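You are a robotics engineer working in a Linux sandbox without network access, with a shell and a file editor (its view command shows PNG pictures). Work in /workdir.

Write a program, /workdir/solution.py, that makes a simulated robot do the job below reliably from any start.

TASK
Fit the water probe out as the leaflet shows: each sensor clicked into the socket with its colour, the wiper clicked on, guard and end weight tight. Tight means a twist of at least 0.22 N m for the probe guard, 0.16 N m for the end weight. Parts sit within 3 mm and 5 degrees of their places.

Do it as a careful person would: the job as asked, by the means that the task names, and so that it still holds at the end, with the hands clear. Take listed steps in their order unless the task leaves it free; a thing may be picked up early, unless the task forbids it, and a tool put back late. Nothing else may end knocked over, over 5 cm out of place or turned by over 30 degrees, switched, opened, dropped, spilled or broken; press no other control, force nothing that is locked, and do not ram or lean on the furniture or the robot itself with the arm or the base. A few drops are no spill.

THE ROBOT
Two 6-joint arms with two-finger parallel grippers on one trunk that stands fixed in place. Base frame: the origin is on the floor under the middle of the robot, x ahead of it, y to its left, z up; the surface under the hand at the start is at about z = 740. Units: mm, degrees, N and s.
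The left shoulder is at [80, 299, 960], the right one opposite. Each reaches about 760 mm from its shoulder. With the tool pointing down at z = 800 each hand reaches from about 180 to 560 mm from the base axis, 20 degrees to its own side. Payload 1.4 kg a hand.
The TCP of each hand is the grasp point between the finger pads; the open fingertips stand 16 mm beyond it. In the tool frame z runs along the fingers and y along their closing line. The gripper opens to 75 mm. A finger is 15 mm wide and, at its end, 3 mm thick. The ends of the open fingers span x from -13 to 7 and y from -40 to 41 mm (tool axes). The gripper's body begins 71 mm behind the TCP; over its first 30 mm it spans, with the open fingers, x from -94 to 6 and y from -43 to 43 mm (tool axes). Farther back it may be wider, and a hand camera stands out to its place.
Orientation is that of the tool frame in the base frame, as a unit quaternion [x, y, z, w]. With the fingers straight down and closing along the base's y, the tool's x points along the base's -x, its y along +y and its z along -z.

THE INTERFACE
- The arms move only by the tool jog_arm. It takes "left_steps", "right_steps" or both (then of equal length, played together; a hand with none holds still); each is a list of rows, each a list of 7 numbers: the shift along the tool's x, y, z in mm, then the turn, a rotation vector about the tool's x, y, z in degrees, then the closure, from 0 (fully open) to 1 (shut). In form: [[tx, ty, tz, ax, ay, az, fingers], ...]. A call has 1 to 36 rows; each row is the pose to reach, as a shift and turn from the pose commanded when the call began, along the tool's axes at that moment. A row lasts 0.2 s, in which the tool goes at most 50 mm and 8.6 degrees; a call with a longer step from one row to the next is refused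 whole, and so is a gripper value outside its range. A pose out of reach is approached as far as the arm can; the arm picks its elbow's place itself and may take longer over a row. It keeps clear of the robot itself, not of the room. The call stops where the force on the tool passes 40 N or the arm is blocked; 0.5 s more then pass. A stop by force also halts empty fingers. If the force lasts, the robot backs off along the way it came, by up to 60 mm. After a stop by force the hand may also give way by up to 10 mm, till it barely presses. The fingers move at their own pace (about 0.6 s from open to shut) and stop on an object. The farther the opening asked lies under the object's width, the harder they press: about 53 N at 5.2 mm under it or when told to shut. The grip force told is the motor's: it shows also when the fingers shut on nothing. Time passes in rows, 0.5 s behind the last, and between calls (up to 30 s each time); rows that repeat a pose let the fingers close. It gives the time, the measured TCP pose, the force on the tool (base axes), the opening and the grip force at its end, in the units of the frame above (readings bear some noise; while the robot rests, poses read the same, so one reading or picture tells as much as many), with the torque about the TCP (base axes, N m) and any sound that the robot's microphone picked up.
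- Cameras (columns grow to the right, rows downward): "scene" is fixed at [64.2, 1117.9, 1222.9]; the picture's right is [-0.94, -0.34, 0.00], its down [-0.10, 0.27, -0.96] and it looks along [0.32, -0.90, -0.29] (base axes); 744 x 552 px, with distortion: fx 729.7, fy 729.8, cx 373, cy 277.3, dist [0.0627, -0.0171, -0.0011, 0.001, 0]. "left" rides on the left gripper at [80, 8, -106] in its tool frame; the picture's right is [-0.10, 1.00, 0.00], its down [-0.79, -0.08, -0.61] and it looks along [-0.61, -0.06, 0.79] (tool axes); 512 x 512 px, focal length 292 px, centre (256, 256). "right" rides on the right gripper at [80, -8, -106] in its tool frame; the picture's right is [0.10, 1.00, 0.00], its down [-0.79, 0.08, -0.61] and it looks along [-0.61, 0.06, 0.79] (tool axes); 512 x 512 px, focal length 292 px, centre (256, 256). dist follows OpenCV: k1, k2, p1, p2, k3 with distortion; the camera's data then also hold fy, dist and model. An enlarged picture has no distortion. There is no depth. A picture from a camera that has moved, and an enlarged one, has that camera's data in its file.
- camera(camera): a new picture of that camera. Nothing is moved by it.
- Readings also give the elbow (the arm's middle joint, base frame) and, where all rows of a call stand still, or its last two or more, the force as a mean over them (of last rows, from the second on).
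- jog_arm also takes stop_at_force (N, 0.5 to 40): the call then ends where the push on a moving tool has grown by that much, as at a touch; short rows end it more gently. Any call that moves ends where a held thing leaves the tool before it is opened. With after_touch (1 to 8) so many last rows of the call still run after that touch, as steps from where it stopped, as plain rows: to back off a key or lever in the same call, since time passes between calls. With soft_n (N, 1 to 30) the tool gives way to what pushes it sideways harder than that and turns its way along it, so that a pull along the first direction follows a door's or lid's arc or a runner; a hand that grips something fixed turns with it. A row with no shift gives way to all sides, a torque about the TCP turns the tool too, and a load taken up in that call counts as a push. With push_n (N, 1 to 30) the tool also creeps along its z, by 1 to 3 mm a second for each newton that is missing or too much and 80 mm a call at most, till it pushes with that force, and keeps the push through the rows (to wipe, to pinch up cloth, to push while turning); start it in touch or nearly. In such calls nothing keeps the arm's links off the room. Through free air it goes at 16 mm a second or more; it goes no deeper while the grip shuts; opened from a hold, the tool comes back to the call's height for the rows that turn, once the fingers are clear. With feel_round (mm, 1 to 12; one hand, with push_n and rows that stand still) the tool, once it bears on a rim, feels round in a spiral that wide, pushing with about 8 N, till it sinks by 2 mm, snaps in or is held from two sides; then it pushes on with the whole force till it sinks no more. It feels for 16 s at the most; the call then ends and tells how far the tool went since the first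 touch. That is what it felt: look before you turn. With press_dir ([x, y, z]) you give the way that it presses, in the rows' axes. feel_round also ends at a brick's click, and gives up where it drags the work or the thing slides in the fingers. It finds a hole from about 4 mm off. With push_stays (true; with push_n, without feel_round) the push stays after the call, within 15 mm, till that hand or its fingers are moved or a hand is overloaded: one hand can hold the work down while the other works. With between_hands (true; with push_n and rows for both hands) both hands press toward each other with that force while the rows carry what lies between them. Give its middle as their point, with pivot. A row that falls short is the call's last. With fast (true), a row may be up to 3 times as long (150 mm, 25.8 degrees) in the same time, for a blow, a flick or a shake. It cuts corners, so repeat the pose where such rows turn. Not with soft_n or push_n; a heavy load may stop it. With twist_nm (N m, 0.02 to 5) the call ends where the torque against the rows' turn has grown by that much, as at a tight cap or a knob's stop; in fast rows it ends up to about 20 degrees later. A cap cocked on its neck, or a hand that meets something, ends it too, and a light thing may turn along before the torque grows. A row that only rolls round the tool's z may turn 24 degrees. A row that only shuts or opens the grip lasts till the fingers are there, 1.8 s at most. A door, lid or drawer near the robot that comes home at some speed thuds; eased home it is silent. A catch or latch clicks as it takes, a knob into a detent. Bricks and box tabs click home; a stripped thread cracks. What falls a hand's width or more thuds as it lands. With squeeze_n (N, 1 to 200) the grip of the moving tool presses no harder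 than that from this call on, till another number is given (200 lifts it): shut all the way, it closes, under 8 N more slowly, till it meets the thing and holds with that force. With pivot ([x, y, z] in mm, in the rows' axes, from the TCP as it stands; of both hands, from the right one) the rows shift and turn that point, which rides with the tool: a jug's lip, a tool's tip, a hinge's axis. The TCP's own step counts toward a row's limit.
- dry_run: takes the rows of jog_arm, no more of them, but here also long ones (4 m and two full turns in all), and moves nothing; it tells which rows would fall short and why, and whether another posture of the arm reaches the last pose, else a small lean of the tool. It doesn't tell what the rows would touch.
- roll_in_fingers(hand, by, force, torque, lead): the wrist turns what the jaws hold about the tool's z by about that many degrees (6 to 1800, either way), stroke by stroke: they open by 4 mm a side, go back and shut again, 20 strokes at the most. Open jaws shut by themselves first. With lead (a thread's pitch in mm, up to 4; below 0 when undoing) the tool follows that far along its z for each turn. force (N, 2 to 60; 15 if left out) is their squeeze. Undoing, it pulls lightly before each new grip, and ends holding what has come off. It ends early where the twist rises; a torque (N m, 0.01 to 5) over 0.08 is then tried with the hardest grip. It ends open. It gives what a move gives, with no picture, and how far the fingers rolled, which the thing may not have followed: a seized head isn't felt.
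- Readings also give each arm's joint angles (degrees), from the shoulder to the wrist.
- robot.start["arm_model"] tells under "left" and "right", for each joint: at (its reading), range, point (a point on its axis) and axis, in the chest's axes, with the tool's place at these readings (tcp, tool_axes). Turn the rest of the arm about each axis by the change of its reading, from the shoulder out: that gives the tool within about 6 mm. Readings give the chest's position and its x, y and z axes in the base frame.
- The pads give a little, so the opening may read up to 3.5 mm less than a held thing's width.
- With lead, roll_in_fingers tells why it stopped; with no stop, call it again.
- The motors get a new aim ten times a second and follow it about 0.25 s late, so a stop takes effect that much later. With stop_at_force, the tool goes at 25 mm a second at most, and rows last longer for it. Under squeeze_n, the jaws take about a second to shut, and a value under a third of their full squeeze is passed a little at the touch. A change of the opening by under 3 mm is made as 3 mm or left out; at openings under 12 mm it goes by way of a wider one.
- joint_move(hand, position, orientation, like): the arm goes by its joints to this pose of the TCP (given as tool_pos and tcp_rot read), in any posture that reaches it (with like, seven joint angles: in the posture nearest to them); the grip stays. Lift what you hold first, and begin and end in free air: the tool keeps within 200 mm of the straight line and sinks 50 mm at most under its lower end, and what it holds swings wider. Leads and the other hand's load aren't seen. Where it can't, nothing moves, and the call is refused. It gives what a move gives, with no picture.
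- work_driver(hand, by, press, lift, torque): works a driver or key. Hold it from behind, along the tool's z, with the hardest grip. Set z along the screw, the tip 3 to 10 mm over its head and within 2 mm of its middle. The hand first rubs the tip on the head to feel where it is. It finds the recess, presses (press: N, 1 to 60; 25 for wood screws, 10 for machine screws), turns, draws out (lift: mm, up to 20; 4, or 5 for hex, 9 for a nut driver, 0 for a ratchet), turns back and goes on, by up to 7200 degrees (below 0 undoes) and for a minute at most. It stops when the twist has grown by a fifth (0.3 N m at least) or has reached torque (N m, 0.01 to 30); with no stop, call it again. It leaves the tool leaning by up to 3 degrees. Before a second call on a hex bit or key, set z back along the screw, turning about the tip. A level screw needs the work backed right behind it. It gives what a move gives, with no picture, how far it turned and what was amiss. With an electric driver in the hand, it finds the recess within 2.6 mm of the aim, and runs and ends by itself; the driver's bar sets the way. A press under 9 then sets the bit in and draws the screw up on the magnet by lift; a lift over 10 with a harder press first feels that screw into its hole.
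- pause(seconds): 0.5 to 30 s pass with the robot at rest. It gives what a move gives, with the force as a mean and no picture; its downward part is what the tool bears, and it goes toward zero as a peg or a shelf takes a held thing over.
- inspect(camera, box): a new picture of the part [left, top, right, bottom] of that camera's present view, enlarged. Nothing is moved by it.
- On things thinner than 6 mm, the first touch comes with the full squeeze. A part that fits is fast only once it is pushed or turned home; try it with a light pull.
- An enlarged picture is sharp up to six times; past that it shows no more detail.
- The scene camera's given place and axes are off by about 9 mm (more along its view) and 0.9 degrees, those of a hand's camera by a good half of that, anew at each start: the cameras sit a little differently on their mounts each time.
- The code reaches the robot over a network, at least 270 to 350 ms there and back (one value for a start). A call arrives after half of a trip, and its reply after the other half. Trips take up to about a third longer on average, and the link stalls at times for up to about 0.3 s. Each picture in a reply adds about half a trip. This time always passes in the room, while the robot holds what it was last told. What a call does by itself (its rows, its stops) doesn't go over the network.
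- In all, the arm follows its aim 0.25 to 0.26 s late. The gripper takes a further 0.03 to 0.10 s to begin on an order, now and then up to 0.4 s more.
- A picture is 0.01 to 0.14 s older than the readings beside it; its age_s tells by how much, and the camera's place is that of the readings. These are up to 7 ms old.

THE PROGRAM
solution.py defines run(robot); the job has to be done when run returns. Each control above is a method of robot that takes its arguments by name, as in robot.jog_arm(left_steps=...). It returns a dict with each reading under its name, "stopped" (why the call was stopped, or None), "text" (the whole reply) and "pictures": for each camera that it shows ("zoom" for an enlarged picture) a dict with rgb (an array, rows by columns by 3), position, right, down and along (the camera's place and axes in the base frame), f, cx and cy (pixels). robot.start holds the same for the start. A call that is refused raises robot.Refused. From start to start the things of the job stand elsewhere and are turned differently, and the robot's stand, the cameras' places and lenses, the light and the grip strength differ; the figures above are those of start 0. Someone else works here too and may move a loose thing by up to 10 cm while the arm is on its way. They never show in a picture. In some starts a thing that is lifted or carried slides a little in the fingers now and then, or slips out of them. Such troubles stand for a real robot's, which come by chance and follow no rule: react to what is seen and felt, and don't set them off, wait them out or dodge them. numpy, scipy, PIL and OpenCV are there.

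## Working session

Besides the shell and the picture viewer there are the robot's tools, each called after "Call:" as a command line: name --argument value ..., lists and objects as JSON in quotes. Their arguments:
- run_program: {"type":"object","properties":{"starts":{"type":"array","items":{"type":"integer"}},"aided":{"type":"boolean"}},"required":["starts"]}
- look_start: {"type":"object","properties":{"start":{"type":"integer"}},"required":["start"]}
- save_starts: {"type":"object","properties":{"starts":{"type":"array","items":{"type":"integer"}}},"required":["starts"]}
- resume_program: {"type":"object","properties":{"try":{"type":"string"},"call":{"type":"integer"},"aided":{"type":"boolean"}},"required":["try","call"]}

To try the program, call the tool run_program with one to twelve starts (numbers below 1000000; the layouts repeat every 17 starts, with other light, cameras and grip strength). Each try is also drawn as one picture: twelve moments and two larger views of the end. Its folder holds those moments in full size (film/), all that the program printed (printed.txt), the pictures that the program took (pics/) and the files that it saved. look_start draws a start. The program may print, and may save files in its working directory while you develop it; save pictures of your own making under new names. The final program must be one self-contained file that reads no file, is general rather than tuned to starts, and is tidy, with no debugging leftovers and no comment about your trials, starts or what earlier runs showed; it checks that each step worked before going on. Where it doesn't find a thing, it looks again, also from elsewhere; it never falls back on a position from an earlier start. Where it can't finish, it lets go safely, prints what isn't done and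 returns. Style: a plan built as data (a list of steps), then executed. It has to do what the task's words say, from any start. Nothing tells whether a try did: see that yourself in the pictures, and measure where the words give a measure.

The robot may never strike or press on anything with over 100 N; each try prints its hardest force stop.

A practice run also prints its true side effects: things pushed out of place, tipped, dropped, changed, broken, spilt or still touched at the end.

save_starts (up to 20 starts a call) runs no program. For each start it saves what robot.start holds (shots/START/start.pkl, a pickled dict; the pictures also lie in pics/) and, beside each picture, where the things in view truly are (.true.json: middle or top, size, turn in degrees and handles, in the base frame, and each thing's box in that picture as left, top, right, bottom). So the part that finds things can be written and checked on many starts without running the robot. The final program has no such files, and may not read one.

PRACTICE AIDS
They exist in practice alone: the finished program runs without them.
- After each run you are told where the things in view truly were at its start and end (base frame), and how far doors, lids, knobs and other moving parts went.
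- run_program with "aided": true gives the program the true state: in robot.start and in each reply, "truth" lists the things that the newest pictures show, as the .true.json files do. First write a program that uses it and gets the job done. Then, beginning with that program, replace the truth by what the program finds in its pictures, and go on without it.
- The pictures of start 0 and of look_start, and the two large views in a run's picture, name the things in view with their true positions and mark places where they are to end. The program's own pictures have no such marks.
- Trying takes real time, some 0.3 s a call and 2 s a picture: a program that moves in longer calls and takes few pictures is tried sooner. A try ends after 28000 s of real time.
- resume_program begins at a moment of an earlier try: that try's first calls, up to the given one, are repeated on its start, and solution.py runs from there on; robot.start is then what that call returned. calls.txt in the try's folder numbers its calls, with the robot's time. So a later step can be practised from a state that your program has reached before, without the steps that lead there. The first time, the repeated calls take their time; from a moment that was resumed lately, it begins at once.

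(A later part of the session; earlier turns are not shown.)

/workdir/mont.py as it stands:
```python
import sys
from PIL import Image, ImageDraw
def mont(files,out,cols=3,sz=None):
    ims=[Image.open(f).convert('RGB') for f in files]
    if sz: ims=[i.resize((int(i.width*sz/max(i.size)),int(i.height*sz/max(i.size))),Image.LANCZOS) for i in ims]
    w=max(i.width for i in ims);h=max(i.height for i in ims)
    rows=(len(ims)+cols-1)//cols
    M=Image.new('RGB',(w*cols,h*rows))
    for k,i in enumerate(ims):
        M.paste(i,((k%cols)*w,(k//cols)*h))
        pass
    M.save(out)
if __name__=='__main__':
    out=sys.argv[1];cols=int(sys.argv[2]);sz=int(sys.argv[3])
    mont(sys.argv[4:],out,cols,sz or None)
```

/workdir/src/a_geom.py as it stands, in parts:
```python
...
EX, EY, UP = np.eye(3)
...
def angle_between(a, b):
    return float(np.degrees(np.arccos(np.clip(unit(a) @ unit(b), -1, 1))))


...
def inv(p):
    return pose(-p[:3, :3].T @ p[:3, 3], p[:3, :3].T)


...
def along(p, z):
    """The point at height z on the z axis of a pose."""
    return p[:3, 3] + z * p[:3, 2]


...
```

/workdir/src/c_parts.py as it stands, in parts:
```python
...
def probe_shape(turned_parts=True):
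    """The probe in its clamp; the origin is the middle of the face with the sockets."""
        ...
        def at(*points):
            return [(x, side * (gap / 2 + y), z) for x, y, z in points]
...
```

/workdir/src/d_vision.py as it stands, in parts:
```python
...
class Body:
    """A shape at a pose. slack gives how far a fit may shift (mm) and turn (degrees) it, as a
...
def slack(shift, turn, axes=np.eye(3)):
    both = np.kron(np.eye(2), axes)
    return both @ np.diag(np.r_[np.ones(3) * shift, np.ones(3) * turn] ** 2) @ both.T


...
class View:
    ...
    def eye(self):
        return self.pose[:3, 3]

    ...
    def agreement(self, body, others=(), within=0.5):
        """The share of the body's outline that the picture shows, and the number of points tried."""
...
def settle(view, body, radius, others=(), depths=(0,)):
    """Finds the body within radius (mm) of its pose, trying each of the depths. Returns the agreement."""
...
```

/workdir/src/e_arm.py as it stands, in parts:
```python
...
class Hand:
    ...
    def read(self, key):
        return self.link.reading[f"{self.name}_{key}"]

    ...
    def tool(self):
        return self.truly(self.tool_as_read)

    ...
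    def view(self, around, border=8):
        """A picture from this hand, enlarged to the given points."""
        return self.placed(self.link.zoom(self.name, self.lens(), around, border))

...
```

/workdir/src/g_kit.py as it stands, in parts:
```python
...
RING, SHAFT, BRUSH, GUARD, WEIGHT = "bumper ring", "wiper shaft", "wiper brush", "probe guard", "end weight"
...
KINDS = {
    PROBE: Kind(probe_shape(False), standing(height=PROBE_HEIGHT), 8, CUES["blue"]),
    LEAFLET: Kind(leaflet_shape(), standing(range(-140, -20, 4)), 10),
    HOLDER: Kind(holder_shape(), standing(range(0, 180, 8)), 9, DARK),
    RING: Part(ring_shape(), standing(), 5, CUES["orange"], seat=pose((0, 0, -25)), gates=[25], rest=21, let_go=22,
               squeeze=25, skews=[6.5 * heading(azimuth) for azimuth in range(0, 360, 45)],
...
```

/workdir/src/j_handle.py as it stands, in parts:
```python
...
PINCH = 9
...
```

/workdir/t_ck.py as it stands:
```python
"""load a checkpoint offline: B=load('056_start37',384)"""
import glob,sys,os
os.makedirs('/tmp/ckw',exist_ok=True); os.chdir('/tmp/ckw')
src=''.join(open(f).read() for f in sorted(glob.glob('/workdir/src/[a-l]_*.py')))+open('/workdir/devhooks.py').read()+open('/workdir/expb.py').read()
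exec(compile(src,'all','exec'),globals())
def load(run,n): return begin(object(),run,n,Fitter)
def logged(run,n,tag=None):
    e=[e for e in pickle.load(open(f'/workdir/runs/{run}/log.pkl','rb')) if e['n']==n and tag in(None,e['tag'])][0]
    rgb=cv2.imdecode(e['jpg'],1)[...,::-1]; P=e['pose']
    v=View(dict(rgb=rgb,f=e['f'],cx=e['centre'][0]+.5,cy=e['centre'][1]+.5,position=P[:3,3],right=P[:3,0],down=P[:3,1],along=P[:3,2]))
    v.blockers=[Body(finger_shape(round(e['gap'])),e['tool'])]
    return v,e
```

```bash
cd /workdir && cat sy.sh && ./sy.sh 066_start76 '.' 175 | awk '/STEP wiper shaft/{f=1} f' | grep -v "probe wiper shaft\|^\[[0-9]*\] press\|CHECKPOINT" | head -70
```

```text
#!/bin/bash
# sy.sh run [pattern]: non-motion lines
grep -v '^\[[0-9]*\]   [lr] t' /workdir/runs/$1/say.txt | grep -E "${2:-.}" | cut -c1-${3:-170}
[247] STEP wiper shaft 49 354.3
[247] choice wiper shaft left 0 22 False
[249] look wiper shaft 0.99 [402.88 173.76 746.07] [-3.07  1.73  2.07] [ 0.24 -0.11  0.  ] ('T', 411, 172, 744, -94, 0)
[251] look wiper shaft 1.0 [401.13 171.85 745.4 ] [-1.75 -1.91 -0.67] [-0.05  0.18  0.02] ('T', 411, 172, 744, -94, 0)
[252] reach 0 [-0.86  0.66  0.38]
[253] reach 1 [-0.13  0.08 -0.73]
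[254] gripped 10.6 [ 1.03 -1.03  0.79]
[256] TROUBLE the wiper shaft slipped out of the fingers ('T', 409, 179, 743, -109, 12)
[256] STEP wiper shaft 50 368.0
[261] probe None 0.95 [ 0.03  1.68 -0.63] [ 0.34 -0.14 -0.16]
[261] gauge wiper shaft 0.67 [ 0.79  0.8  11.55] [-0.02 -0.03 -0.  ] ('T', 409, 179, 743, -109, 12)
[261] choice wiper shaft left 0 22 False
[264] look wiper shaft 0.88 [506.42  -2.53 825.67] [  4.31 -11.21 -23.88] [-0.23 -0.09  0.  ] ('T', 409, 179, 743, -109, 12)
[266] look wiper shaft 0.87 [507.2    0.5  823.78] [ 0.78  3.03 -1.89] [ 0.12  0.14 -0.01] ('T', 409, 179, 743, -109, 12)
[267] reach 0 [-1.25 -0.69  0.97]
[268] reach 1 [0.73 0.01 0.22]
[269] gripped 10.9 [-0.35  0.36  0.59]
[273] wide
[273] load wiper shaft 0.84 [-20.41  -0.65  20.67] [  0.43 -17.6   -0.17] 121
[277] wide
[277] load wiper shaft 0.95 [  3.45   0.18 -18.77] [-0.11 15.55  0.2 ] 166
[277] rel [  1.7 -15.7 107.8   0.4   2.6] ('T', 409, 179, 743, -109, 12)
[279] load wiper shaft 0.95 [ 0.3   0.22 -1.64] [-0.11  0.95  0.15] 165
[279] rel [ 0.7  5.8 86.3 -0.6 -1.2] ('T', 409, 179, 743, -109, 12)
[281] load wiper shaft 0.96 [ 0.27  0.08 -1.16] [-0.13  0.59 -0.04] 170
[281] rel [-2.6  2.7 81.1 -0.  -0.8] ('T', 409, 179, 743, -109, 12)
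[283] load wiper shaft 0.94 [ 0.05  0.04 -0.31] [-0.03  0.09  0.01] 170
[283] rel [-0.4  0.7 83.3  0.1 -0.1] ('T', 409, 179, 743, -109, 12)
[288] lowered 78 0 66.7 [ 1.1 -0.6  0.6] ('T', 409, 179, 743, -109, 12)
[289] load wiper shaft 0.88 [-0.01 -0.    0.09] [-0.   -0.08  0.03] 170
[289] rel [-0.8 -0.6 66.6  0.  -0.1] ('T', 409, 179, 743, -109, 12)
[295] load wiper shaft 0.84 [-0.14 -0.12  0.48] [ 0.06 -0.19 -0.07] 129
[295] rel [-0.  -1.8 17.1  0.1  0.5] ('T', 409, 179, 743, -109, 12)
[297] load wiper shaft 0.81 [ 0.11  0.05 -0.11] [0.03 0.16 0.04] 126
[297] rel [ 0.3 -1.  14.9 -0.   0.2] ('T', 409, 179, 743, -109, 12)
[299] load wiper shaft 0.8 [-0.02  0.   -0.07] [ 0.06 -0.05  0.05] 118
[299] rel [ 0.8  0.9 16.5 -0.  -0.3] ('T', 409, 179, 743, -109, 12)
[301] load wiper shaft 0.81 [ 0.02 -0.04 -0.1 ] [ 0.08 -0.04  0.  ] 111
[301] rel [ 0.9 -0.8 15.6  0.   0.1] ('T', 409, 179, 743, -109, 12)
[303] load wiper shaft 0.83 [-0.06  0.03  0.03] [-0.02 -0.06  0.04] 127
[303] rel [ 0.6 -0.9 16.3 -0.   0.1] ('T', 409, 179, 743, -109, 12)
[306] wide
[306] load wiper shaft 0.76 [0.07 0.12 0.05] [-0.06  0.05  0.12] 88
[306] rel [-0.4  0.  15.7 -0.3  0.1] ('T', 409, 179, 743, -109, 12)
[311] lowered 12 0 6.3 [ 3.3 -3.4  6.5] ('T', 409, 179, 743, -109, 12)
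[312] load wiper shaft 0.79 [ 0.29 -0.15 -0.01] [ 0.07  0.22 -0.12] 100
[312] rel [-0.2 -3.1  6.3 -0.   0.7] ('T', 409, 179, 743, -109, 12)
[337] wide
[337] load wiper shaft 0.86 [ 1.03 -0.1  -0.3 ] [ -0.21 -11.14  -0.07] 81
[337] rel [-0.1 -9.2  2.8 -0.4 13.6] ('T', 409, 179, 743, -109, 12)
[337] TROUBLE the wiper shaft has not clicked in ('T', 409, 179, 743, -109, 12)
[337] STEP wiper shaft 60 473.9
[342] wide
[342] load wiper shaft 0.92 [ 2.19  0.2  -5.33] [ 0.13 10.55 -0.13] 172
[342] rel [ -4.1  -2.5 108.7   0.2   0.4] ('T', 409, 179, 743, -109, 12)
[344] load wiper shaft 0.88 [-0.06 -0.07  0.47] [ 0.08  0.24 -0.09] 171
[344] rel [ 2.8  2.  85.6 -0.1 -0.1] ('T', 409, 179, 743, -109, 12)
[346] load wiper shaft 0.91 [ 0.05 -0.06  0.27] [ 0.04  0.48 -0.05] 160
[346] rel [ 1.3  0.2 81.8  0.  -0.7] ('T', 409, 179, 743, -109, 12)
[348] load wiper shaft 0.94 [ 0.49  0.11 -0.88] [-0.07  1.5   0.12] 159
[348] rel [ 0.3  0.2 81.1 -0.  -1.6] ('T', 409, 179, 743, -109, 12)
[350] load wiper shaft 0.96 [ 0.24  0.05 -0.34] [-0.03  1.18  0.1 ] 159
[350] rel [-0.5  0.  81.3  0.1 -1.1] ('T', 409, 179, 743, -109, 12)
[354] lowered 78 0 65.3 [ 2.3 -2.9  1.2] ('T', 409, 179, 743, -109, 12)
[355] load wiper shaft 0.94 [ 0.15  0.04 -0.02] [-0.02  0.7   0.08] 159
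[355] rel [-0.5  1.5 64.8 -0.1 -2. ] ('T', 409, 179, 743, -109, 12)
[361] load wiper shaft 0.91 [ 0.16 -0.03 -0.26] [ 0.01  0.73 -0.06] 82
[361] rel [-0.7  2.  18.1 -0.1 -2.6] ('T', 409, 179, 743, -109, 12)
[363] load wiper shaft 0.94 [ 0.17  0.   -0.48] [ 0.04  0.31 -0.07] 94
[363] rel [ 1.6 -0.3 14.  -0.2 -0.4] ('T', 409, 179, 743, -109, 12)
```

```bash
cd /workdir && ./sy.sh 066_start78 '.' 175 | awk '/STEP bumper/{f=1} /STEP green/{f=0} f' | grep -v "CHECKPOINT" | head -60
```

```text
[61] STEP bumper ring 26 102.8
[61] choice bumper ring left 0 21 False
[63] look bumper ring 0.99 [525.04  11.21 741.19] [-2.18 -3.09  1.19] [-0.79 -0.14 -0.  ] ('T', 528, 7, 740, 142, 0)
[65] look bumper ring 0.0 [521.91  12.83 736.42] [-3.13  1.62 -4.76] [ 0.   -0.01  0.  ] ('T', 508, 105, 740, 140, 0)
[65] TROUBLE the bumper ring is not where it was ('T', 508, 105, 740, 140, 0)
[65] STEP bumper ring 27 113.2
[67] probe None 0.95 [ 0.08 -1.11 -0.71] [-0.08 -0.34  0.07]
[67] gauge bumper ring 0.18 [-0.11  0.04  4.57] [4.17 4.27 0.02] ('T', 508, 105, 740, 140, 0)
[71] confirm sensor holder 0.45 [618. 253. 743.] -10 None
[72] confirm sensor holder 0.43 [559. 225. 742.] -11 None
[73] confirm bumper ring 0.97 [506. 113. 745.] -1 ('T', 508, 105, 740, 140, 0)
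[74] confirm probe guard 0.77 [552. 237. 769.] 0 ('T', 556, 227, 740, -156, 90)
[75] confirm end weight 0.26 [760. 316. 754.] 3 ('T', 512, 433, 740, -138, 0)
[76] confirm end weight 0.5 [832. 367. 747.] -3 ('T', 512, 433, 740, -138, 0)
[77] confirm leaflet 0.57 [473. -61. 869.] -3 None
[78] confirm leaflet 0.48 [395.  15. 875.] 3 None
[82] confirm sensor holder 0.52 [745. 419. 771.] 19 ('T', 338, 515, 740, -67, 0)
[83] confirm sensor holder 0.25 [779. 469. 762.] 9 ('T', 338, 515, 740, -67, 0)
[84] confirm end weight 0.9 [507. 442. 750.] 0 ('T', 512, 433, 740, -138, 0)
[85] confirm leaflet 0.73 [715. 506. 862.] -10 None
[90] confirm sensor holder 0.87 [329. 519. 740.] -13 ('T', 338, 515, 740, -67, 0)
[91] confirm sensor holder 0.35 [563. 246. 750.] -3 ('T', 338, 515, 740, -67, 0)
[95] confirm sensor holder 0.5 [ 347. -138.  730.] -22 ('T', 338, 515, 740, -67, 0)
[96] confirm sensor holder 0.39 [ 358. -178.  760.] 8 ('T', 338, 515, 740, -67, 0)
[100] confirm sensor holder 0.18 [570. 242. 752.] -1 ('T', 338, 515, 740, -67, 0)
[108] confirm sensor holder 0.92 [332. 526. 754.] 1 ('T', 338, 515, 740, -67, 0)
[109] confirm blue sensor 0.98 [307. 577. 788.] 4 ('T', 316, 569, 744, -67, 0)
[110] confirm red sensor 0.97 [333. 510. 791.] 7 ('T', 344, 502, 744, -67, 0)
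[111] confirm green sensor 0.94 [293. 610. 788.] 5 ('T', 302, 602, 744, -67, 0)
[112] confirm yellow sensor 0.97 [322. 545. 786.] 3 ('T', 330, 536, 744, -67, 0)
[113] confirm wiper shaft 1.0 [353. 480. 794.] -2 ('T', 357, 469, 744, -67, 0)
[114] confirm wiper brush 0.89 [369. 436. 782.] 2 ('T', 376, 426, 766, -67, 1)
[114] choice bumper ring left 0 21 False
[116] look bumper ring 0.97 [503.91 109.83 739.17] [-1.64 -2.96 -0.83] [-0.46 -0.11  0.  ] ('T', 508, 105, 740, 140, 0)
[118] look bumper ring 0.98 [504.25 109.78 738.9 ] [ 0.34 -0.05 -0.27] [-0.09 -0.03  0.  ] ('T', 508, 105, 740, 140, 0)
[119] reach 0 [-0.94 -0.56  0.9 ]
[120] reach 1 [ 0.14  0.76 -0.1 ]
[121] gripped 2.9 [-0.51  0.59  0.11]
[124] load bumper ring 0.97 [ 0.13 -0.5   0.11] [ 0.08  0.15 -0.04] 150
[124] engagement 5.595073481137012
[126] probe bumper ring 0.9 [-0.11 -0.17 -0.62] [-0.11 -0.15 -0.02]
[126] load bumper ring 0.96 [ 0.19 -0.01 -0.31] [-0.    0.08 -0.12] 150
[126] rel [ 1.2 -0.5 46.4  0.2 -0.5] ('T', 424, 298, 871, 166, 0)
[128] probe bumper ring 0.8 [-0.61 -1.03  0.1 ] [-0.11 -0.02  0.  ]
[128] load bumper ring 0.97 [ 0.22 -0.07 -0.31] [-0.16 -0.05  0.02] 151
[128] rel [-0.5  1.  28.5 -0.3 -0. ] ('T', 425, 296, 853, 166, 0)
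[130] probe bumper ring 0.83 [-0.28 -0.95 -0.49] [-0.02 -0.01  0.02]
[130] load bumper ring 0.97 [-0.07  0.02  0.12] [ 0.02 -0.03  0.03] 151
[130] rel [ 0.2 -0.3 28.7 -0.1  0.3] ('T', 425, 297, 854, 166, 0)
[133] lowered 25 0 21.2 [-3.  -0.7  5.9] ('T', 425, 297, 846, 166, 3)
[134] probe bumper ring 0.76 [-0.51  0.04 -0.9 ] [ 0.01 -0.14 -0.03]
[135] wide
[135] load bumper ring 0.97 [-0.55  0.37 -1.62] [-2.18  1.    2.05] 123
[135] rel [-0.1  0.3 23.1 -2.9  1.6] ('T', 425, 297, 846, 166, 3)
[138] lowered 25 2 19.7 [-0.9  0.8  3.2] ('T', 425, 297, 841, 165, 4)
[139] probe bumper ring 0.77 [-0.7  -1.11 -0.65] [-0.1  -0.19 -0.03]
[140] wide
[140] load bumper ring 0.48 [ 1.81 -0.49  1.82] [ 0.47 -0.07 -0.35] 125
[140] TROUBLE the bumper ring is not to be made out in the fingers ('T', 425, 297, 841, 165, 4)
[140] STEP bumper ring 62 233.6
```

```bash
cd /workdir && for s in 82 79 83; do echo == $s; ./sy.sh 066_start$s 'gauge wiper brush|STEP probe guard|STEP end|TROUBLE' 175; python3 - <<E
import pickle
L=pickle.load(open('runs/066_start$s/log.pkl','rb'))
last=None
for e in L:
    t=e['T'].get('wiper brush')
    if t and (t['yaw'],t['foot_top_z'][0])!=last and t['foot_top_z'][0]>900 and t['foot_top_z'][0]<920: last=(t['yaw'],t['foot_top_z'][0]); print('  ',e['n'],e['tag'],e['name'],last)
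E
done
```

```text
== 82
[316] gauge wiper brush 0.85 [0.03 0.02 0.22] [ 0.1  -0.08  0.98] ('T', 428, 362, 917, -51, 0)
[316] STEP probe guard 52 434.6
[510] STEP end weight 77 781.8
   303 probe wiper brush (-48.0, 919.0)
   306 probe wiper brush (-48.0, 918.0)
   308 probe wiper brush (-49.0, 918.0)
   310 probe wiper brush (-49.0, 917.0)
   312 probe wiper brush (-50.0, 917.0)
   316 probe None (-51.0, 917.0)
== 79
[339] gauge wiper brush 0.88 [ 0.16 -0.44  0.55] [ 0.31 -0.24  1.66] ('T', 560, -47, 917, -86, 0)
[339] STEP probe guard 79 528.7
[518] STEP end weight 97 860.6
   326 probe wiper brush (-87.0, 918.0)
   335 probe wiper brush (-87.0, 917.0)
   339 probe None (-86.0, 917.0)
== 83
[312] TROUBLE the wiper brush is not where it was ('T', 536, 209, 766, -59, 1)
[314] gauge wiper brush 0.36 [-0.62 -0.02  0.43] [ 0.04 -0.23  8.83] ('T', 536, 209, 766, -59, 1)
[404] gauge wiper brush 0.99 [ 0.2  -0.11  0.12] [ 0.19 -0.34  1.36] ('T', 560, 53, 917, -86, 0)
[404] STEP probe guard 107 592.1
[580] STEP end weight 125 916.5
   389 probe wiper brush (-85.0, 919.0)
   392 probe wiper brush (-84.0, 918.0)
   398 probe wiper brush (-85.0, 918.0)
   400 probe wiper brush (-85.0, 917.0)
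   404 probe None (-86.0, 917.0)
```

```bash
cd /workdir && ls runs/066_start76/dbg | awk -F_ '$1>=249 && $1<=273' | tr '\n' ' '; ls runs/066_start78/dbg | awk -F_ '$1>=134 && $1<=160' | tr '\n' ' '; ls runs/066_start82/dbg | awk -F_ '$1>=312 && $1<=316' | tr '\n' ' '; grep -n "^\[25[3-7]\]" runs/066_start76/say.txt | cut -c1-220; sed -n 75,210p src/h_look.py
```

```text
0249_look_shaft.jpg 0251_look_shaft.jpg 0261_gauge_shaft.jpg 0261_probe_None.jpg 0264_look_shaft.jpg 0266_look_shaft.jpg 0273_load_shaft.jpg 0134_probe_ring.jpg 0135_load_ring.jpg 0139_probe_ring.jpg 0140_load_ring.jpg 0143_probe_ring.jpg 0144_load_ring.jpg 0146_probe_ring.jpg 0147_load_ring.jpg 0149_probe_ring.jpg 0150_load_ring.jpg 0152_load_ring.jpg 0152_probe_ring.jpg 0156_probe_ring.jpg 0157_load_ring.jpg 0160_load_ring.jpg 0160_probe_ring.jpg 0312_probe_brush.jpg 0316_gauge_brush.jpg 0316_probe_None.jpg 370:[253]   l t363.1 [396.16 173.41 840.78] n3 err [-0.14  0.09 -0.77] [-0.11 -0.12  0.03] F[-1.2, -0.8, 3.7] T[0.11, 0.06, 0.02] gap 24.8/0.0  
371:[253] reach 1 [-0.13  0.08 -0.73]
372:[254]   l t364.5 [395.84 172.41 840.22] n2 err [-0.46 -0.91 -1.33] [ 0.01 -0.04 -0.19] F[-1.9, 1.2, 1.3] T[-0.03, -0.07, -0.03] gap 10.6/51.9 {'squeeze_n': 200} 
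373:[254] gripped 10.6 [ 1.03 -1.03  0.79]
374:[255]   l t365.7 [395.32 173.85 850.89] n2 err [-0.52  1.46 -1.36] [0.08 0.14 0.16] F[0.6, -1.5, -2.7] T[0.0, -0.02, 0.03] gap 10.6/52.6  
375:[256]   l t368.0 [396.54 171.31 881.84] n4 err [ 0.7  -1.08 -0.41] [-0.07 -0.08 -0.14] F[1.3, 0.2, -0.5] T[-0.06, -0.04, -0.01] gap 0.0/40.1  stopped in row 4 (left hand): the held thing left the tool; the commanded 
376:[256] TROUBLE the wiper shaft slipped out of the fingers ('T', 409, 179, 743, -109, 12)
377:[256] CHECKPOINT 256 wiper shaft
378:[256] STEP wiper shaft 50 368.0
379:[257]   l t369.4 [396.64 171.31 881.84] n2 err [ 0.09  0.01 -0.04] [ 0. -0. -0.] F[0.0, 0.1, -0.5] T[0.02, 0.01, -0.01] gap 20.1/0.0 {'squeeze_n': 200} 
    def sight_probe(self, hand, radius, depths=(0,)):
        """Looks at the probe, which also shows how the hand truly points."""
        probe = self.things[PROBE]
        seen = Body(probe.shape, probe.pose, slack(radius, radius / 6))
        view = hand.view(around(Body(KINDS[PROBE].shape, probe.pose), radius / 2))
        view.blockers += self.room.others(PROBE)
        score = settle(view, seen, radius, depths=depths)
        dump("probe", view, [seen]); say("probe", round(score, 2), seen.pose[:3, 3])  # DEV
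        if score > 0.6:
            probe.pose = self.link.reconcile(hand, seen.pose)
            say("offsets", hand.offsets, probe.pose[:3, 3], azimuth_of(probe.pose[:3, 0]))  # DEV
        return score > 0.6

    def find_probe(self):
        kind, shape = KINDS[PROBE], probe_shape()
        for hand, wide in self.overviews():
            found = scan(wide, kind.shape, kind.rests, (450, 100), 600, kind.grain, kind.cue)
            for score, at in itertools.islice(found, 3):
                if score < 0.25:
                    break
                body = Body(kind.shape, at, slack(25, 4))
                view = hand.view(around(body, 25))
                settle(view, body, 25, depths=(-45, -30, -15, 0, 15, 30, 45))
                trials = [Body(shape, body.pose @ upright((0, 0, 0), turn), slack(4, 5)) for turn in range(0, 360, 8)]
                body = max(trials, key=lambda trial: view.agreement(trial, within=1.2)[0])
                score = settle(view, body, 4)
                dump("find", view, [body]); say("find probe", round(score, 2), body.pose[:3, 3], shows_sockets(view, body.pose))  # DEV
                if score > 0.7 and shows_sockets(view, body.pose):
                    self.things[PROBE] = Body(shape, self.link.reconcile(hand, body.pose))
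                    return
        raise Trouble("the probe is not to be seen")

    def get_bearings(self):
        """Finds the probe, and by it and by the fingers how each hand and its camera truly sit."""
        for hand in self.hands:
            for turn in (0, 25, -25, 50):
                self.drive(hand, lookout(hand, turn))
                if hand.measure_mount() > 0.6:
                    break
        self.find_probe()
        for hand in self.hands:
            for turn, pitch, back in ((0, 25, 200), (-35, 55, 30), (0, 40, 40), (35, 55, 30)):
                top = self.things[PROBE].pose[:3, 3]
                azimuth = azimuth_of(top - arm_base(hand.side)) + turn
                poses = [pitched(top + 90 * UP - (back + more) * heading(azimuth), azimuth, pitch - more / 8)
                         for more in range(0, 200, 20)]
                easy = self.room.ease(hand, poses, 75) > 22
                if easy.any():
                    self.travel(hand, poses[easy.argmax()])
                    self.sight_probe(hand, 12 if len(hand.sightings) > 1 else 40, (-20, 0, 20))

    def is_clear(self, name, at, *but):
        """Whether the thing, at this pose, would keep out of the known things but these."""
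        skins = [(body.shape, apply(inv(body.pose) @ at, KINDS[name].shape.skin())) for body in self.room.others(*but)]
        return all(shape.distance(skin).min() > -6 and norm(skin.mean(0) - shape.skin().mean(0)) > 22
                   for shape, skin in skins)

    def candidates(self, wide, name, fallen):
        """Places in this picture at which the thing may be. What belongs in the holder is looked for on the table
        only if it is the one that may have fallen."""
        kind, middle, holder = KINDS[name], self.things[PROBE].pose[:3, 3], self.things.get(HOLDER)

        def best(rests, middle, radius, is_possible):
            found = scan(wide, kind.shape, rests, middle, radius, kind.grain, kind.cue)
            likely = itertools.takewhile(lambda trial: trial[0] > 0.22, found)
            return itertools.islice((at for _, at in likely if is_possible(at)), 2)

        if holder and kind.stowed:
            yield from best(kind.stowed, holder.pose[:3, 3], 110, lambda at: self.is_clear(name, at, HOLDER)
                            and (abs(inv(holder.pose) @ at)[:2, 3] < (105, 9)).all())
        if name == fallen or not kind.stowed:
            for _, rests in itertools.groupby(kind.rests, lambda at: name == fallen and round(at[2, 3])):
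                yield from best(list(rests), middle, 480, lambda at: self.is_clear(name, at)
                                and wide.is_blank(Body(kind.shape, at)))

    def measure(self, view, name, at, radius, tilt, doubt, enough):
        """Finds a thing within radius (mm) of this pose; one that lies may, with this doubt, point the other way.
        Returns the agreement, which counts less where the share of it that shows is under enough, and the pose."""
        kind, ways, trials = KINDS[name], [(0, 1)], []
        view.blockers += self.room.others(name)
        if abs(at[2, 2]) < 0.5 and doubt:
            ways = [(end + turn, weight) for end, weight in ((0, 1), (180, doubt)) for turn in (-10, -5, 0, 5, 10)]
        for turn, weight in ways:
            body = Body(kind.shape, turned(at, turn * UP, apply(at, kind.middle)),
                        slack((radius / 2, radius / 2, radius / 3), (tilt, tilt, 8)))
            settle(view, body, radius, depths=(-radius / 2, 0, radius / 2))
            share, count = view.agreement(body)
            shown = count / max(len(view.outline(body, whole=True)[0]), 1)
            trials.append((weight * share * min(1, shown / enough), body.pose))
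        return max(trials, key=lambda trial: trial[0])

    def confirm(self, hand, name, at):
        """Looks closely at a place where a thing may be. Returns the agreement and the pose."""
        kind = KINDS[name]
        view = hand.view(around(Body(kind.shape, at), 2 * kind.grain))
        score, seen = self.measure(view, name, at, 2.5 * kind.grain, 1, doubt=1, enough=0.5)
        rise = (apply(seen, kind.middle) - apply(at, kind.middle))[2]
        note("confirm", view, [Body(kind.shape, seen)], hand, name, round(score, 2), apply(seen, kind.middle).round(), round(rise), true_rel(name), at=at)  # DEV
        if score < 0.5 or abs(rise) > 12 or not view.is_blank(Body(kind.shape, seen)):
            return 0, at
        ray = view.outline(Body(kind.shape, seen))[0].mean(0) - view.eye
        seen = levelled(shifted(seen, -rise * ray / ray[2]), kind.middle)
        return score * self.is_clear(name, seen, HOLDER), seen

    def search(self, names, fallen=None):
        """Looks over the table till these things are found beyond doubt, or there is nowhere left to look from."""
        best = dict.fromkeys(names, (0.55, None))
        for name in names:
            self.things.pop(name, None)
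        for hand, wide in self.overviews():
            for name in (name for name in names if name not in self.things):
                wide.blockers[1:] = self.room.others()
                for at in self.candidates(wide, name, fallen):
                    best[name] = max(best[name], self.confirm(hand, name, at), key=lambda trial: trial[0])
                    if best[name][0] > 0.72 and name != fallen:
                        break
                if best[name][0] > 0.72 + 0.1 * (name == fallen):
                    self.things[name] = Body(KINDS[name].shape, best[name][1])
            if all(name in self.things for name in names):
                return
        self.things.update({name: Body(KINDS[name].shape, at) for name, (_, at) in best.items() if at is not None})

    def bare_table(self):
        """Charts where the table is bare, but for the known things. Returns a test for points over it."""
        spots = np.insert(10.0 * np.indices((90, 160)).reshape(2, -1).T - (0, 800), 2, TABLE, axis=1)
        by_thing = np.any([body.shape.distance(apply(inv(body.pose), spots + 15 * UP)) < 30
                           for body in self.room.others("trunk")], axis=0)
        votes = np.where(by_thing, 99.0, -0.5)
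        for _, wide in itertools.islice(self.overviews(), 10):
            pixels = wide.project(spots)
            shown = wide.contains(pixels, 8) & (wide.depth(spots) > 50) & ~wide.hidden(spots, self.room.others())
            votes += shown * np.where(wide.like_table(pixels), 1, -1)
        bare = cv2.erode((votes > 0).reshape(90, 160).astype(np.uint8), np.ones((7, 7)), borderValue=0)
        return lambda points: sample(bare, (points[None, :, 1::-1] + (800, 0)) / 10)[0] > 0
```

```bash
cd /workdir && d=runs/066_start76/dbg; python3 mont.py tmp/m.png 3 480 $d/0251_look_shaft.jpg $d/0261_gauge_shaft.jpg $d/0264_look_shaft.jpg runs/066_start78/dbg/0135_load_ring.jpg runs/066_start78/dbg/0140_load_ring.jpg runs/066_start82/dbg/0316_gauge_brush.jpg; ./sy.sh 066_start78 'load bumper|rel|TROUBLE|gauge bumper|lowered 25' 150 | awk -F'[][]' '$2>=140 && $2<215'
```

```text
[140] load bumper ring 0.48 [ 1.81 -0.49  1.82] [ 0.47 -0.07 -0.35] 125
[140] TROUBLE the bumper ring is not to be made out in the fingers ('T', 425, 297, 841, 165, 4)
[144] load bumper ring 0.44 [1.19 2.15 1.32] [ 1.03  0.47 -0.98] 158
[144] TROUBLE the bumper ring is not to be made out in the fingers ('T', 424, 297, 868, 165, 2)
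[147] load bumper ring 0.42 [1.08 2.2  1.3 ] [ 0.96  0.33 -0.9 ] 158
[147] TROUBLE the bumper ring is not to be made out in the fingers ('T', 423, 297, 868, 165, 2)
[150] load bumper ring 0.96 [ 1.02 -0.39  1.59] [ 2.69  0.51 -2.52] 145
[150] rel [ 0.8  0.6 44.7 -1.  -1.8] ('T', 424, 297, 868, 165, 2)
[152] load bumper ring 0.95 [-0.05 -0.05  0.11] [-0.05 -0.18  0.09] 146
[152] rel [ 0.1 -0.6 29.5 -0.1  0.2] ('T', 425, 298, 854, 165, 0)
[155] lowered 25 0 20.3 [-2.4 -0.3  5.1] ('T', 425, 296, 844, 165, 6)
[157] load bumper ring 0.4 [-2.16  0.   -5.  ] [-0.19  5.06  0.43] 113
[157] TROUBLE the bumper ring is not to be made out in the fingers ('T', 425, 296, 844, 165, 6)
[160] load bumper ring 0.98 [ 0.12  0.16 -0.44] [-0.32  2.58  0.53] 119
[160] rel [ 1.1  1.7 45.8 -3.2 -2.5] ('T', 423, 297, 868, 165, 4)
[162] load bumper ring 0.99 [-0.03 -0.04  0.2 ] [ 0.12 -0.17 -0.09] 120
[162] rel [ 0.8 -0.2 30.7  0.5 -0.2] ('T', 424, 298, 855, 165, 0)
[165] lowered 25 0 19.4 [-0.2 -0.6  1.9] ('T', 424, 297, 844, 165, 1)
[166] load bumper ring 0.99 [ 0.09 -0.03  0.01] [-0.03 -0.16 -0.  ] 120
[166] rel [ 0.6  0.1 19.   0.4 -0.5] ('T', 424, 297, 844, 165, 1)
[169] gauge bumper ring 1.0 [-0.1   0.29  0.05] [-0.03  0.35 -0.05] ('T', 424, 297, 825, 165, 0)
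[181] rel [ 1.7 -0.3 30.5 -0.5  0.4] ('T', 440, 298, 869, -116, 1)
[183] rel [ 1.3 -0.1 16.5 -0.5 -0.3] ('T', 440, 298, 855, -116, 1)
[185] rel [-0.2 -0.3 16.9 -0.1 -0.3] ('T', 441, 297, 855, -116, 1)
[191] rel [-0.5 -0.3  0.8  0.2  0. ] ('T', 441, 297, 839, -116, 0)
[214] rel [ 0.2  1.  31.2  0.1  0.6] ('T', 424, 313, 869, -135, 1)
```

View /workdir/tmp/m.png

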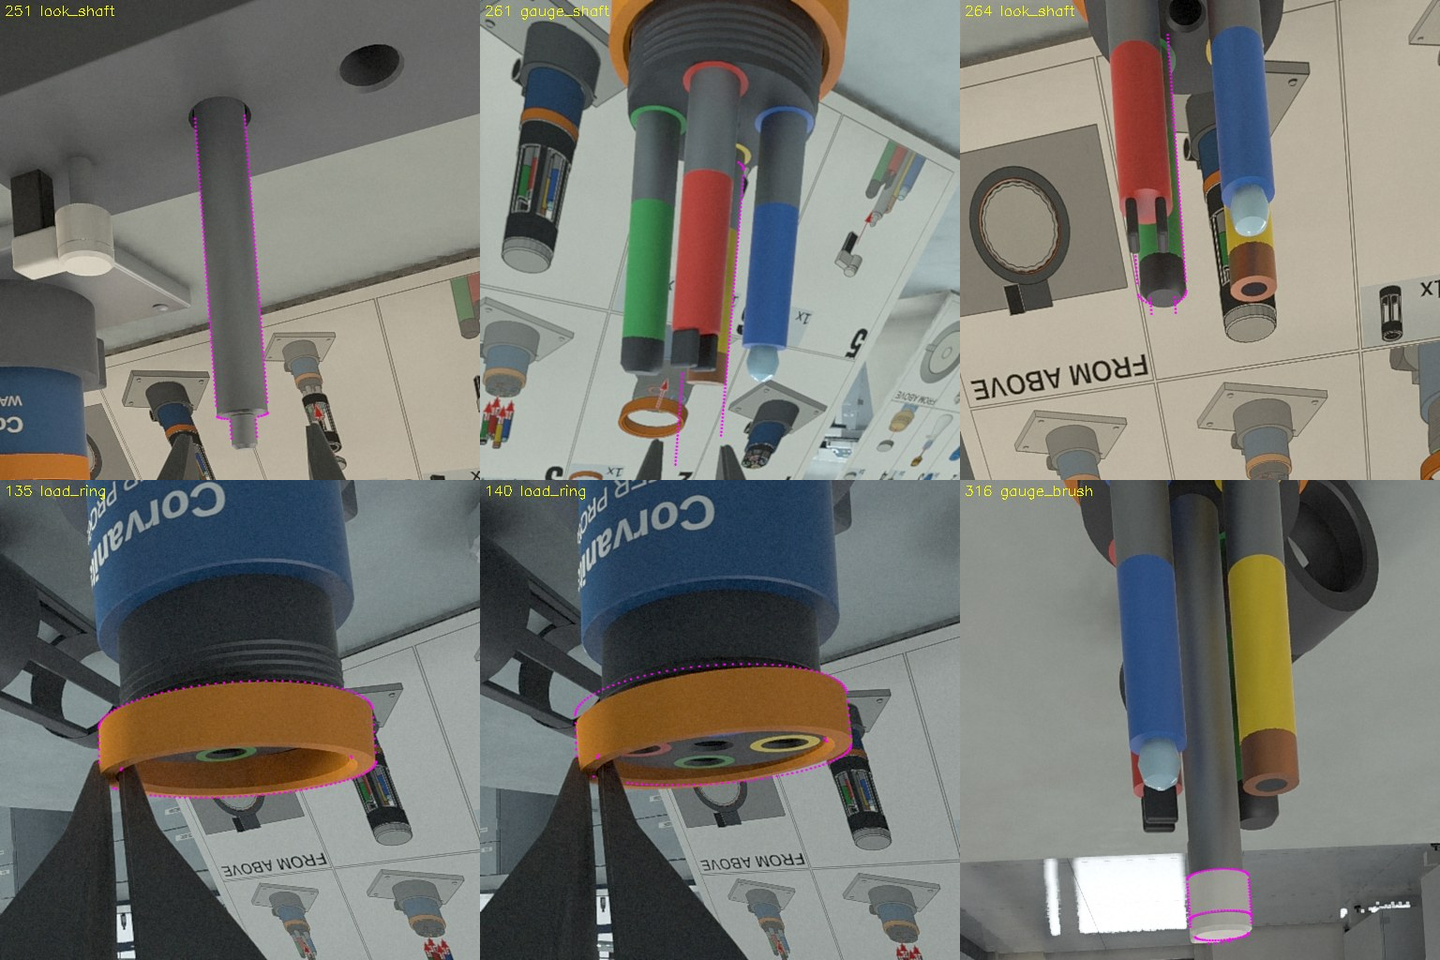

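```bash
cd /workdir && grep -h "TROUBLE" runs/0[4-6]*/say.txt 2>/dev/null | sed -E 's/^\[[0-9]+\] TROUBLE //; s/ \(.*//; s/ None//; s/(red|blue|green|yellow) sensor/sensor/' | sort | uniq -c | sort -rn | head -20; echo; grep -H "slipped" runs/*/printed.txt | sed 's/runs.//; s/.printed.txt:Trying again://; s/ out of the fingers.//' | tr '\n' ';'; echo; grep -h "\] gauge" runs/06[256]*/say.txt | sed -E 's/(red|blue|green|yellow) sensor/a sensor/' | awk '{k=$3" "$4; print k, $5}' | sort -k1,2 -k3n | awk '{k=$1" "$2; c[k]++; if(c[k]<=8) s[k]=s[k]" "$3} END{for(k in c) print k,c[k],s[k]}'; ./sy.sh 066_start83 'brush' 150 | sed -n 1,14p; cat expb.py; cat exp31.py | head -30
```

```text
     39 the probe is not to be made out
     13 the sensor is nowhere to be seen
     10 the sensor is not where it was
     10 dropped on purpose
      9 the wiper shaft has not clicked in
      9 the sensor has not clicked in
      8 the probe guard is not where it was
      6 the right hand finds no free way
      6 the bumper ring does not go in
      6 neither hand can take the wiper shaft
      5 the wiper brush does not go in
      5 the probe guard cannot be reached
      5 the bumper ring is stuck on the neck
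      5 neither hand can take the probe guard
      4 the wiper brush is nowhere to be seen
      4 the bumper ring is not to be made out in the fingers
      4 neither hand can take the bumper ring
      3 the sensor cannot be reached
      3 the probe guard does not go in
      3 the end weight slipped out of the fingers

038_start17/printed.txt:the probe guard slipped trying again;051_start24 the end weight slipped;052_start18 the probe guard slipped;063_start61 the probe guard slipped;065_start65 the end weight slipped;065_start72 the end weight slipped;066_start75 the probe guard slipped;066_start76 the wiper shaft slipped;
wiper brush 38  0.36 0.81 0.83 0.84 0.85 0.86 0.87 0.87
wiper shaft 34  0.67 0.81 0.92 0.93 0.93 0.95 0.95 0.95
a sensor 137  0.8 0.9 0.92 0.93 0.93 0.93 0.93 0.94
probe guard 377  0.3 0.38 0.39 0.42 0.49 0.72 0.73 0.73
end weight 355  0.25 0.29 0.72 0.72 0.74 0.74 0.74 0.75
bumper ring 37  0.18 0.2 0.96 0.96 0.97 0.98 0.98 0.98
[37] confirm wiper brush 0.75 [537. 213. 782.] 2 ('T', 536, 209, 766, -59, 1)
[310] CHECKPOINT 310 wiper brush
[310] STEP wiper brush 71 452.6
[310] choice wiper brush left 6 16 False
[312] look wiper brush 0.49 [535.38 200.82 753.91] [  2.71 -11.36 -12.09] [-0.12  0.22 -4.55] ('T', 536, 209, 766, -59, 1)
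[312] TROUBLE the wiper brush is not where it was ('T', 536, 209, 766, -59, 1)
[312] CHECKPOINT 312 wiper brush
[312] STEP wiper brush 72 456.2
[314] gauge wiper brush 0.36 [-0.62 -0.02  0.43] [ 0.04 -0.23  8.83] ('T', 536, 209, 766, -59, 1)
[319] confirm wiper brush 0.89 [536. 207. 781.] 1 ('T', 536, 209, 766, -59, 1)
[343] choice wiper brush right 11 23 False
[345] look wiper brush 1.0 [532.69 214.87 768.84] [-0.75  2.61  2.84] [-0.48 -0.24  0.13] ('T', 536, 209, 766, -59, 1)
[347] look wiper brush 1.0 [532.75 214.6  769.71] [ 0.06 -0.27  0.88] [-0.05 -0.29 -3.41] ('T', 536, 209, 766, -59, 1)
[354] load wiper brush 0.99 [-0.9  -0.08  0.54] [ 0.95 -0.75  1.2 ] 95

def begin(robot,run,n,cls):
    B=restore(robot,run,n); B.__class__=cls; B.__dict__.setdefault("failed",[])
    for k,b in B.things.items():
        if k in KINDS and k!=PROBE: b.shape=KINDS[k].shape
    for h in B.hands:
        if h.load: h.grip=min(KINDS[h.load].carries,key=lambda g:norm(g.tool-h.grip.tool))
    return B
RUN={0:'013_start17',3:'013_start20',**{k:f'013_start{k}' for k in (1,2,4,5,6,7,8)},**{k:f'014_start{k}' for k in range(9,17)}}
def layout_truth(robot):
    T0={t['name']:t for t in robot.start['truth']}
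    for k,r in RUN.items():
        T=pickle.load(open(f'/workdir/runs/{r}/log.pkl','rb'))[-1]['T']
        if all(norm(vec(*T[n]['centre'])-T0[n]['centre'])<4 for n in T0 if n in T): say('layout',k); return T

_tf=Fitter.tool_for
def _tool_for(self,hand,seat,height):
    return _tf(self,hand,seat@upright((0,0,0),7) if hand.load==BRUSH else seat,height)
Fitter.tool_for=_tool_for
def plan_for(bench): return [(SHAFT,bench.click_in),(BRUSH,bench.click_in)]
KINDS[SHAFT].gates=[12]
```

```bash
cd /workdir && cat > t_r78.py <<'E'
exec(open("/workdir/t_ck.py").read())
ALL=pickle.load(open('/workdir/runs/066_start78/log.pkl','rb')); part=KINDS[RING]
loads=[e for e in ALL if e['tag']=='load' and e['name']==RING]
held=inv(loads[0]['tool'])@loads[0]['poses'][0]
def fig(view, part, at, tool, tilt, radius):
    lever = np.eye(6)
    lever[:3, 3:] = np.radians(np.cross(np.eye(3), at[:3, 3] - along(tool, PINCH)).T)
    seen = Body(part.shape, at, lever @ slack((1, 0.3, 1), (tilt, 3, tilt), tool[:3, :3]) @ lever.T)
    settle(view, seen, radius)
    return *view.agreement(seen), seen.pose
for e0 in loads:
    v,e=logged('066_start78',e0['n'],'load'); tool=e['tool']
    pr=[x for x in ALL if x['tag']=='probe' and x['n']<=e['n']]
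    if pr: v.blockers.append(Body(probe_shape(),pr[-1]['poses'][0]))
    out=[]
    for tilt,radius in ((0.8,3),(2,3),(3,3),(3,7),(4,10)):
        s,n,p=fig(v,part,tool@held,tool,tilt,radius); out.append(f"{s:.2f}/{angle_between(p[:3,2],UP):.1f}")
    print(e['n'],e['T']['bumper ring']['tilt'],out)
    if e['n'] not in (140,144,147,157): held=inv(tool)@e['poses'][0]
E
python3 t_r78.py
```

```text
124 0 ['0.97/0.6', '0.97/0.6', '0.97/0.6', '0.97/0.6', '0.97/0.6']
126 0 ['0.98/0.7', '0.98/0.7', '0.98/0.7', '0.98/0.7', '0.98/0.7']
128 0 ['0.97/0.3', '0.97/0.4', '0.96/0.4', '0.96/0.5', '0.96/0.5']
130 0 ['0.97/0.3', '0.97/0.3', '0.97/0.3', '0.97/0.3', '0.97/0.3']
135 3 ['0.92/3.2', '0.92/3.3', '0.94/3.3', '0.80/3.5', '0.95/3.4']
140 4 ['0.81/2.6', '0.89/4.0', '0.89/4.0', '0.85/3.9', '0.84/3.9']
144 2 ['0.97/2.2', '0.96/2.3', '0.95/2.2', '0.47/1.9', '0.80/1.6']
147 2 ['0.99/2.2', '0.96/2.2', '0.95/2.2', '0.49/1.9', '0.95/2.2']
150 2 ['0.97/2.2', '0.96/2.1', '0.94/2.1', '0.48/2.3', '0.94/2.1']
152 0 ['0.95/0.3', '0.95/0.3', '0.95/0.3', '0.95/0.2', '0.95/0.3']
157 6 ['0.39/0.7', '0.47/2.3', '0.92/5.6', '0.42/0.9', '0.76/5.7']
160 4 ['0.98/4.0', '0.98/4.0', '0.98/4.0', '0.98/4.0', '0.98/4.0']
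162 0 ['0.99/0.6', '0.99/0.6', '0.99/0.7', '0.99/0.7', '0.99/0.6']
166 1 ['0.99/0.7', '0.99/0.7', '0.99/0.7', '0.99/0.7', '0.99/0.7']
```

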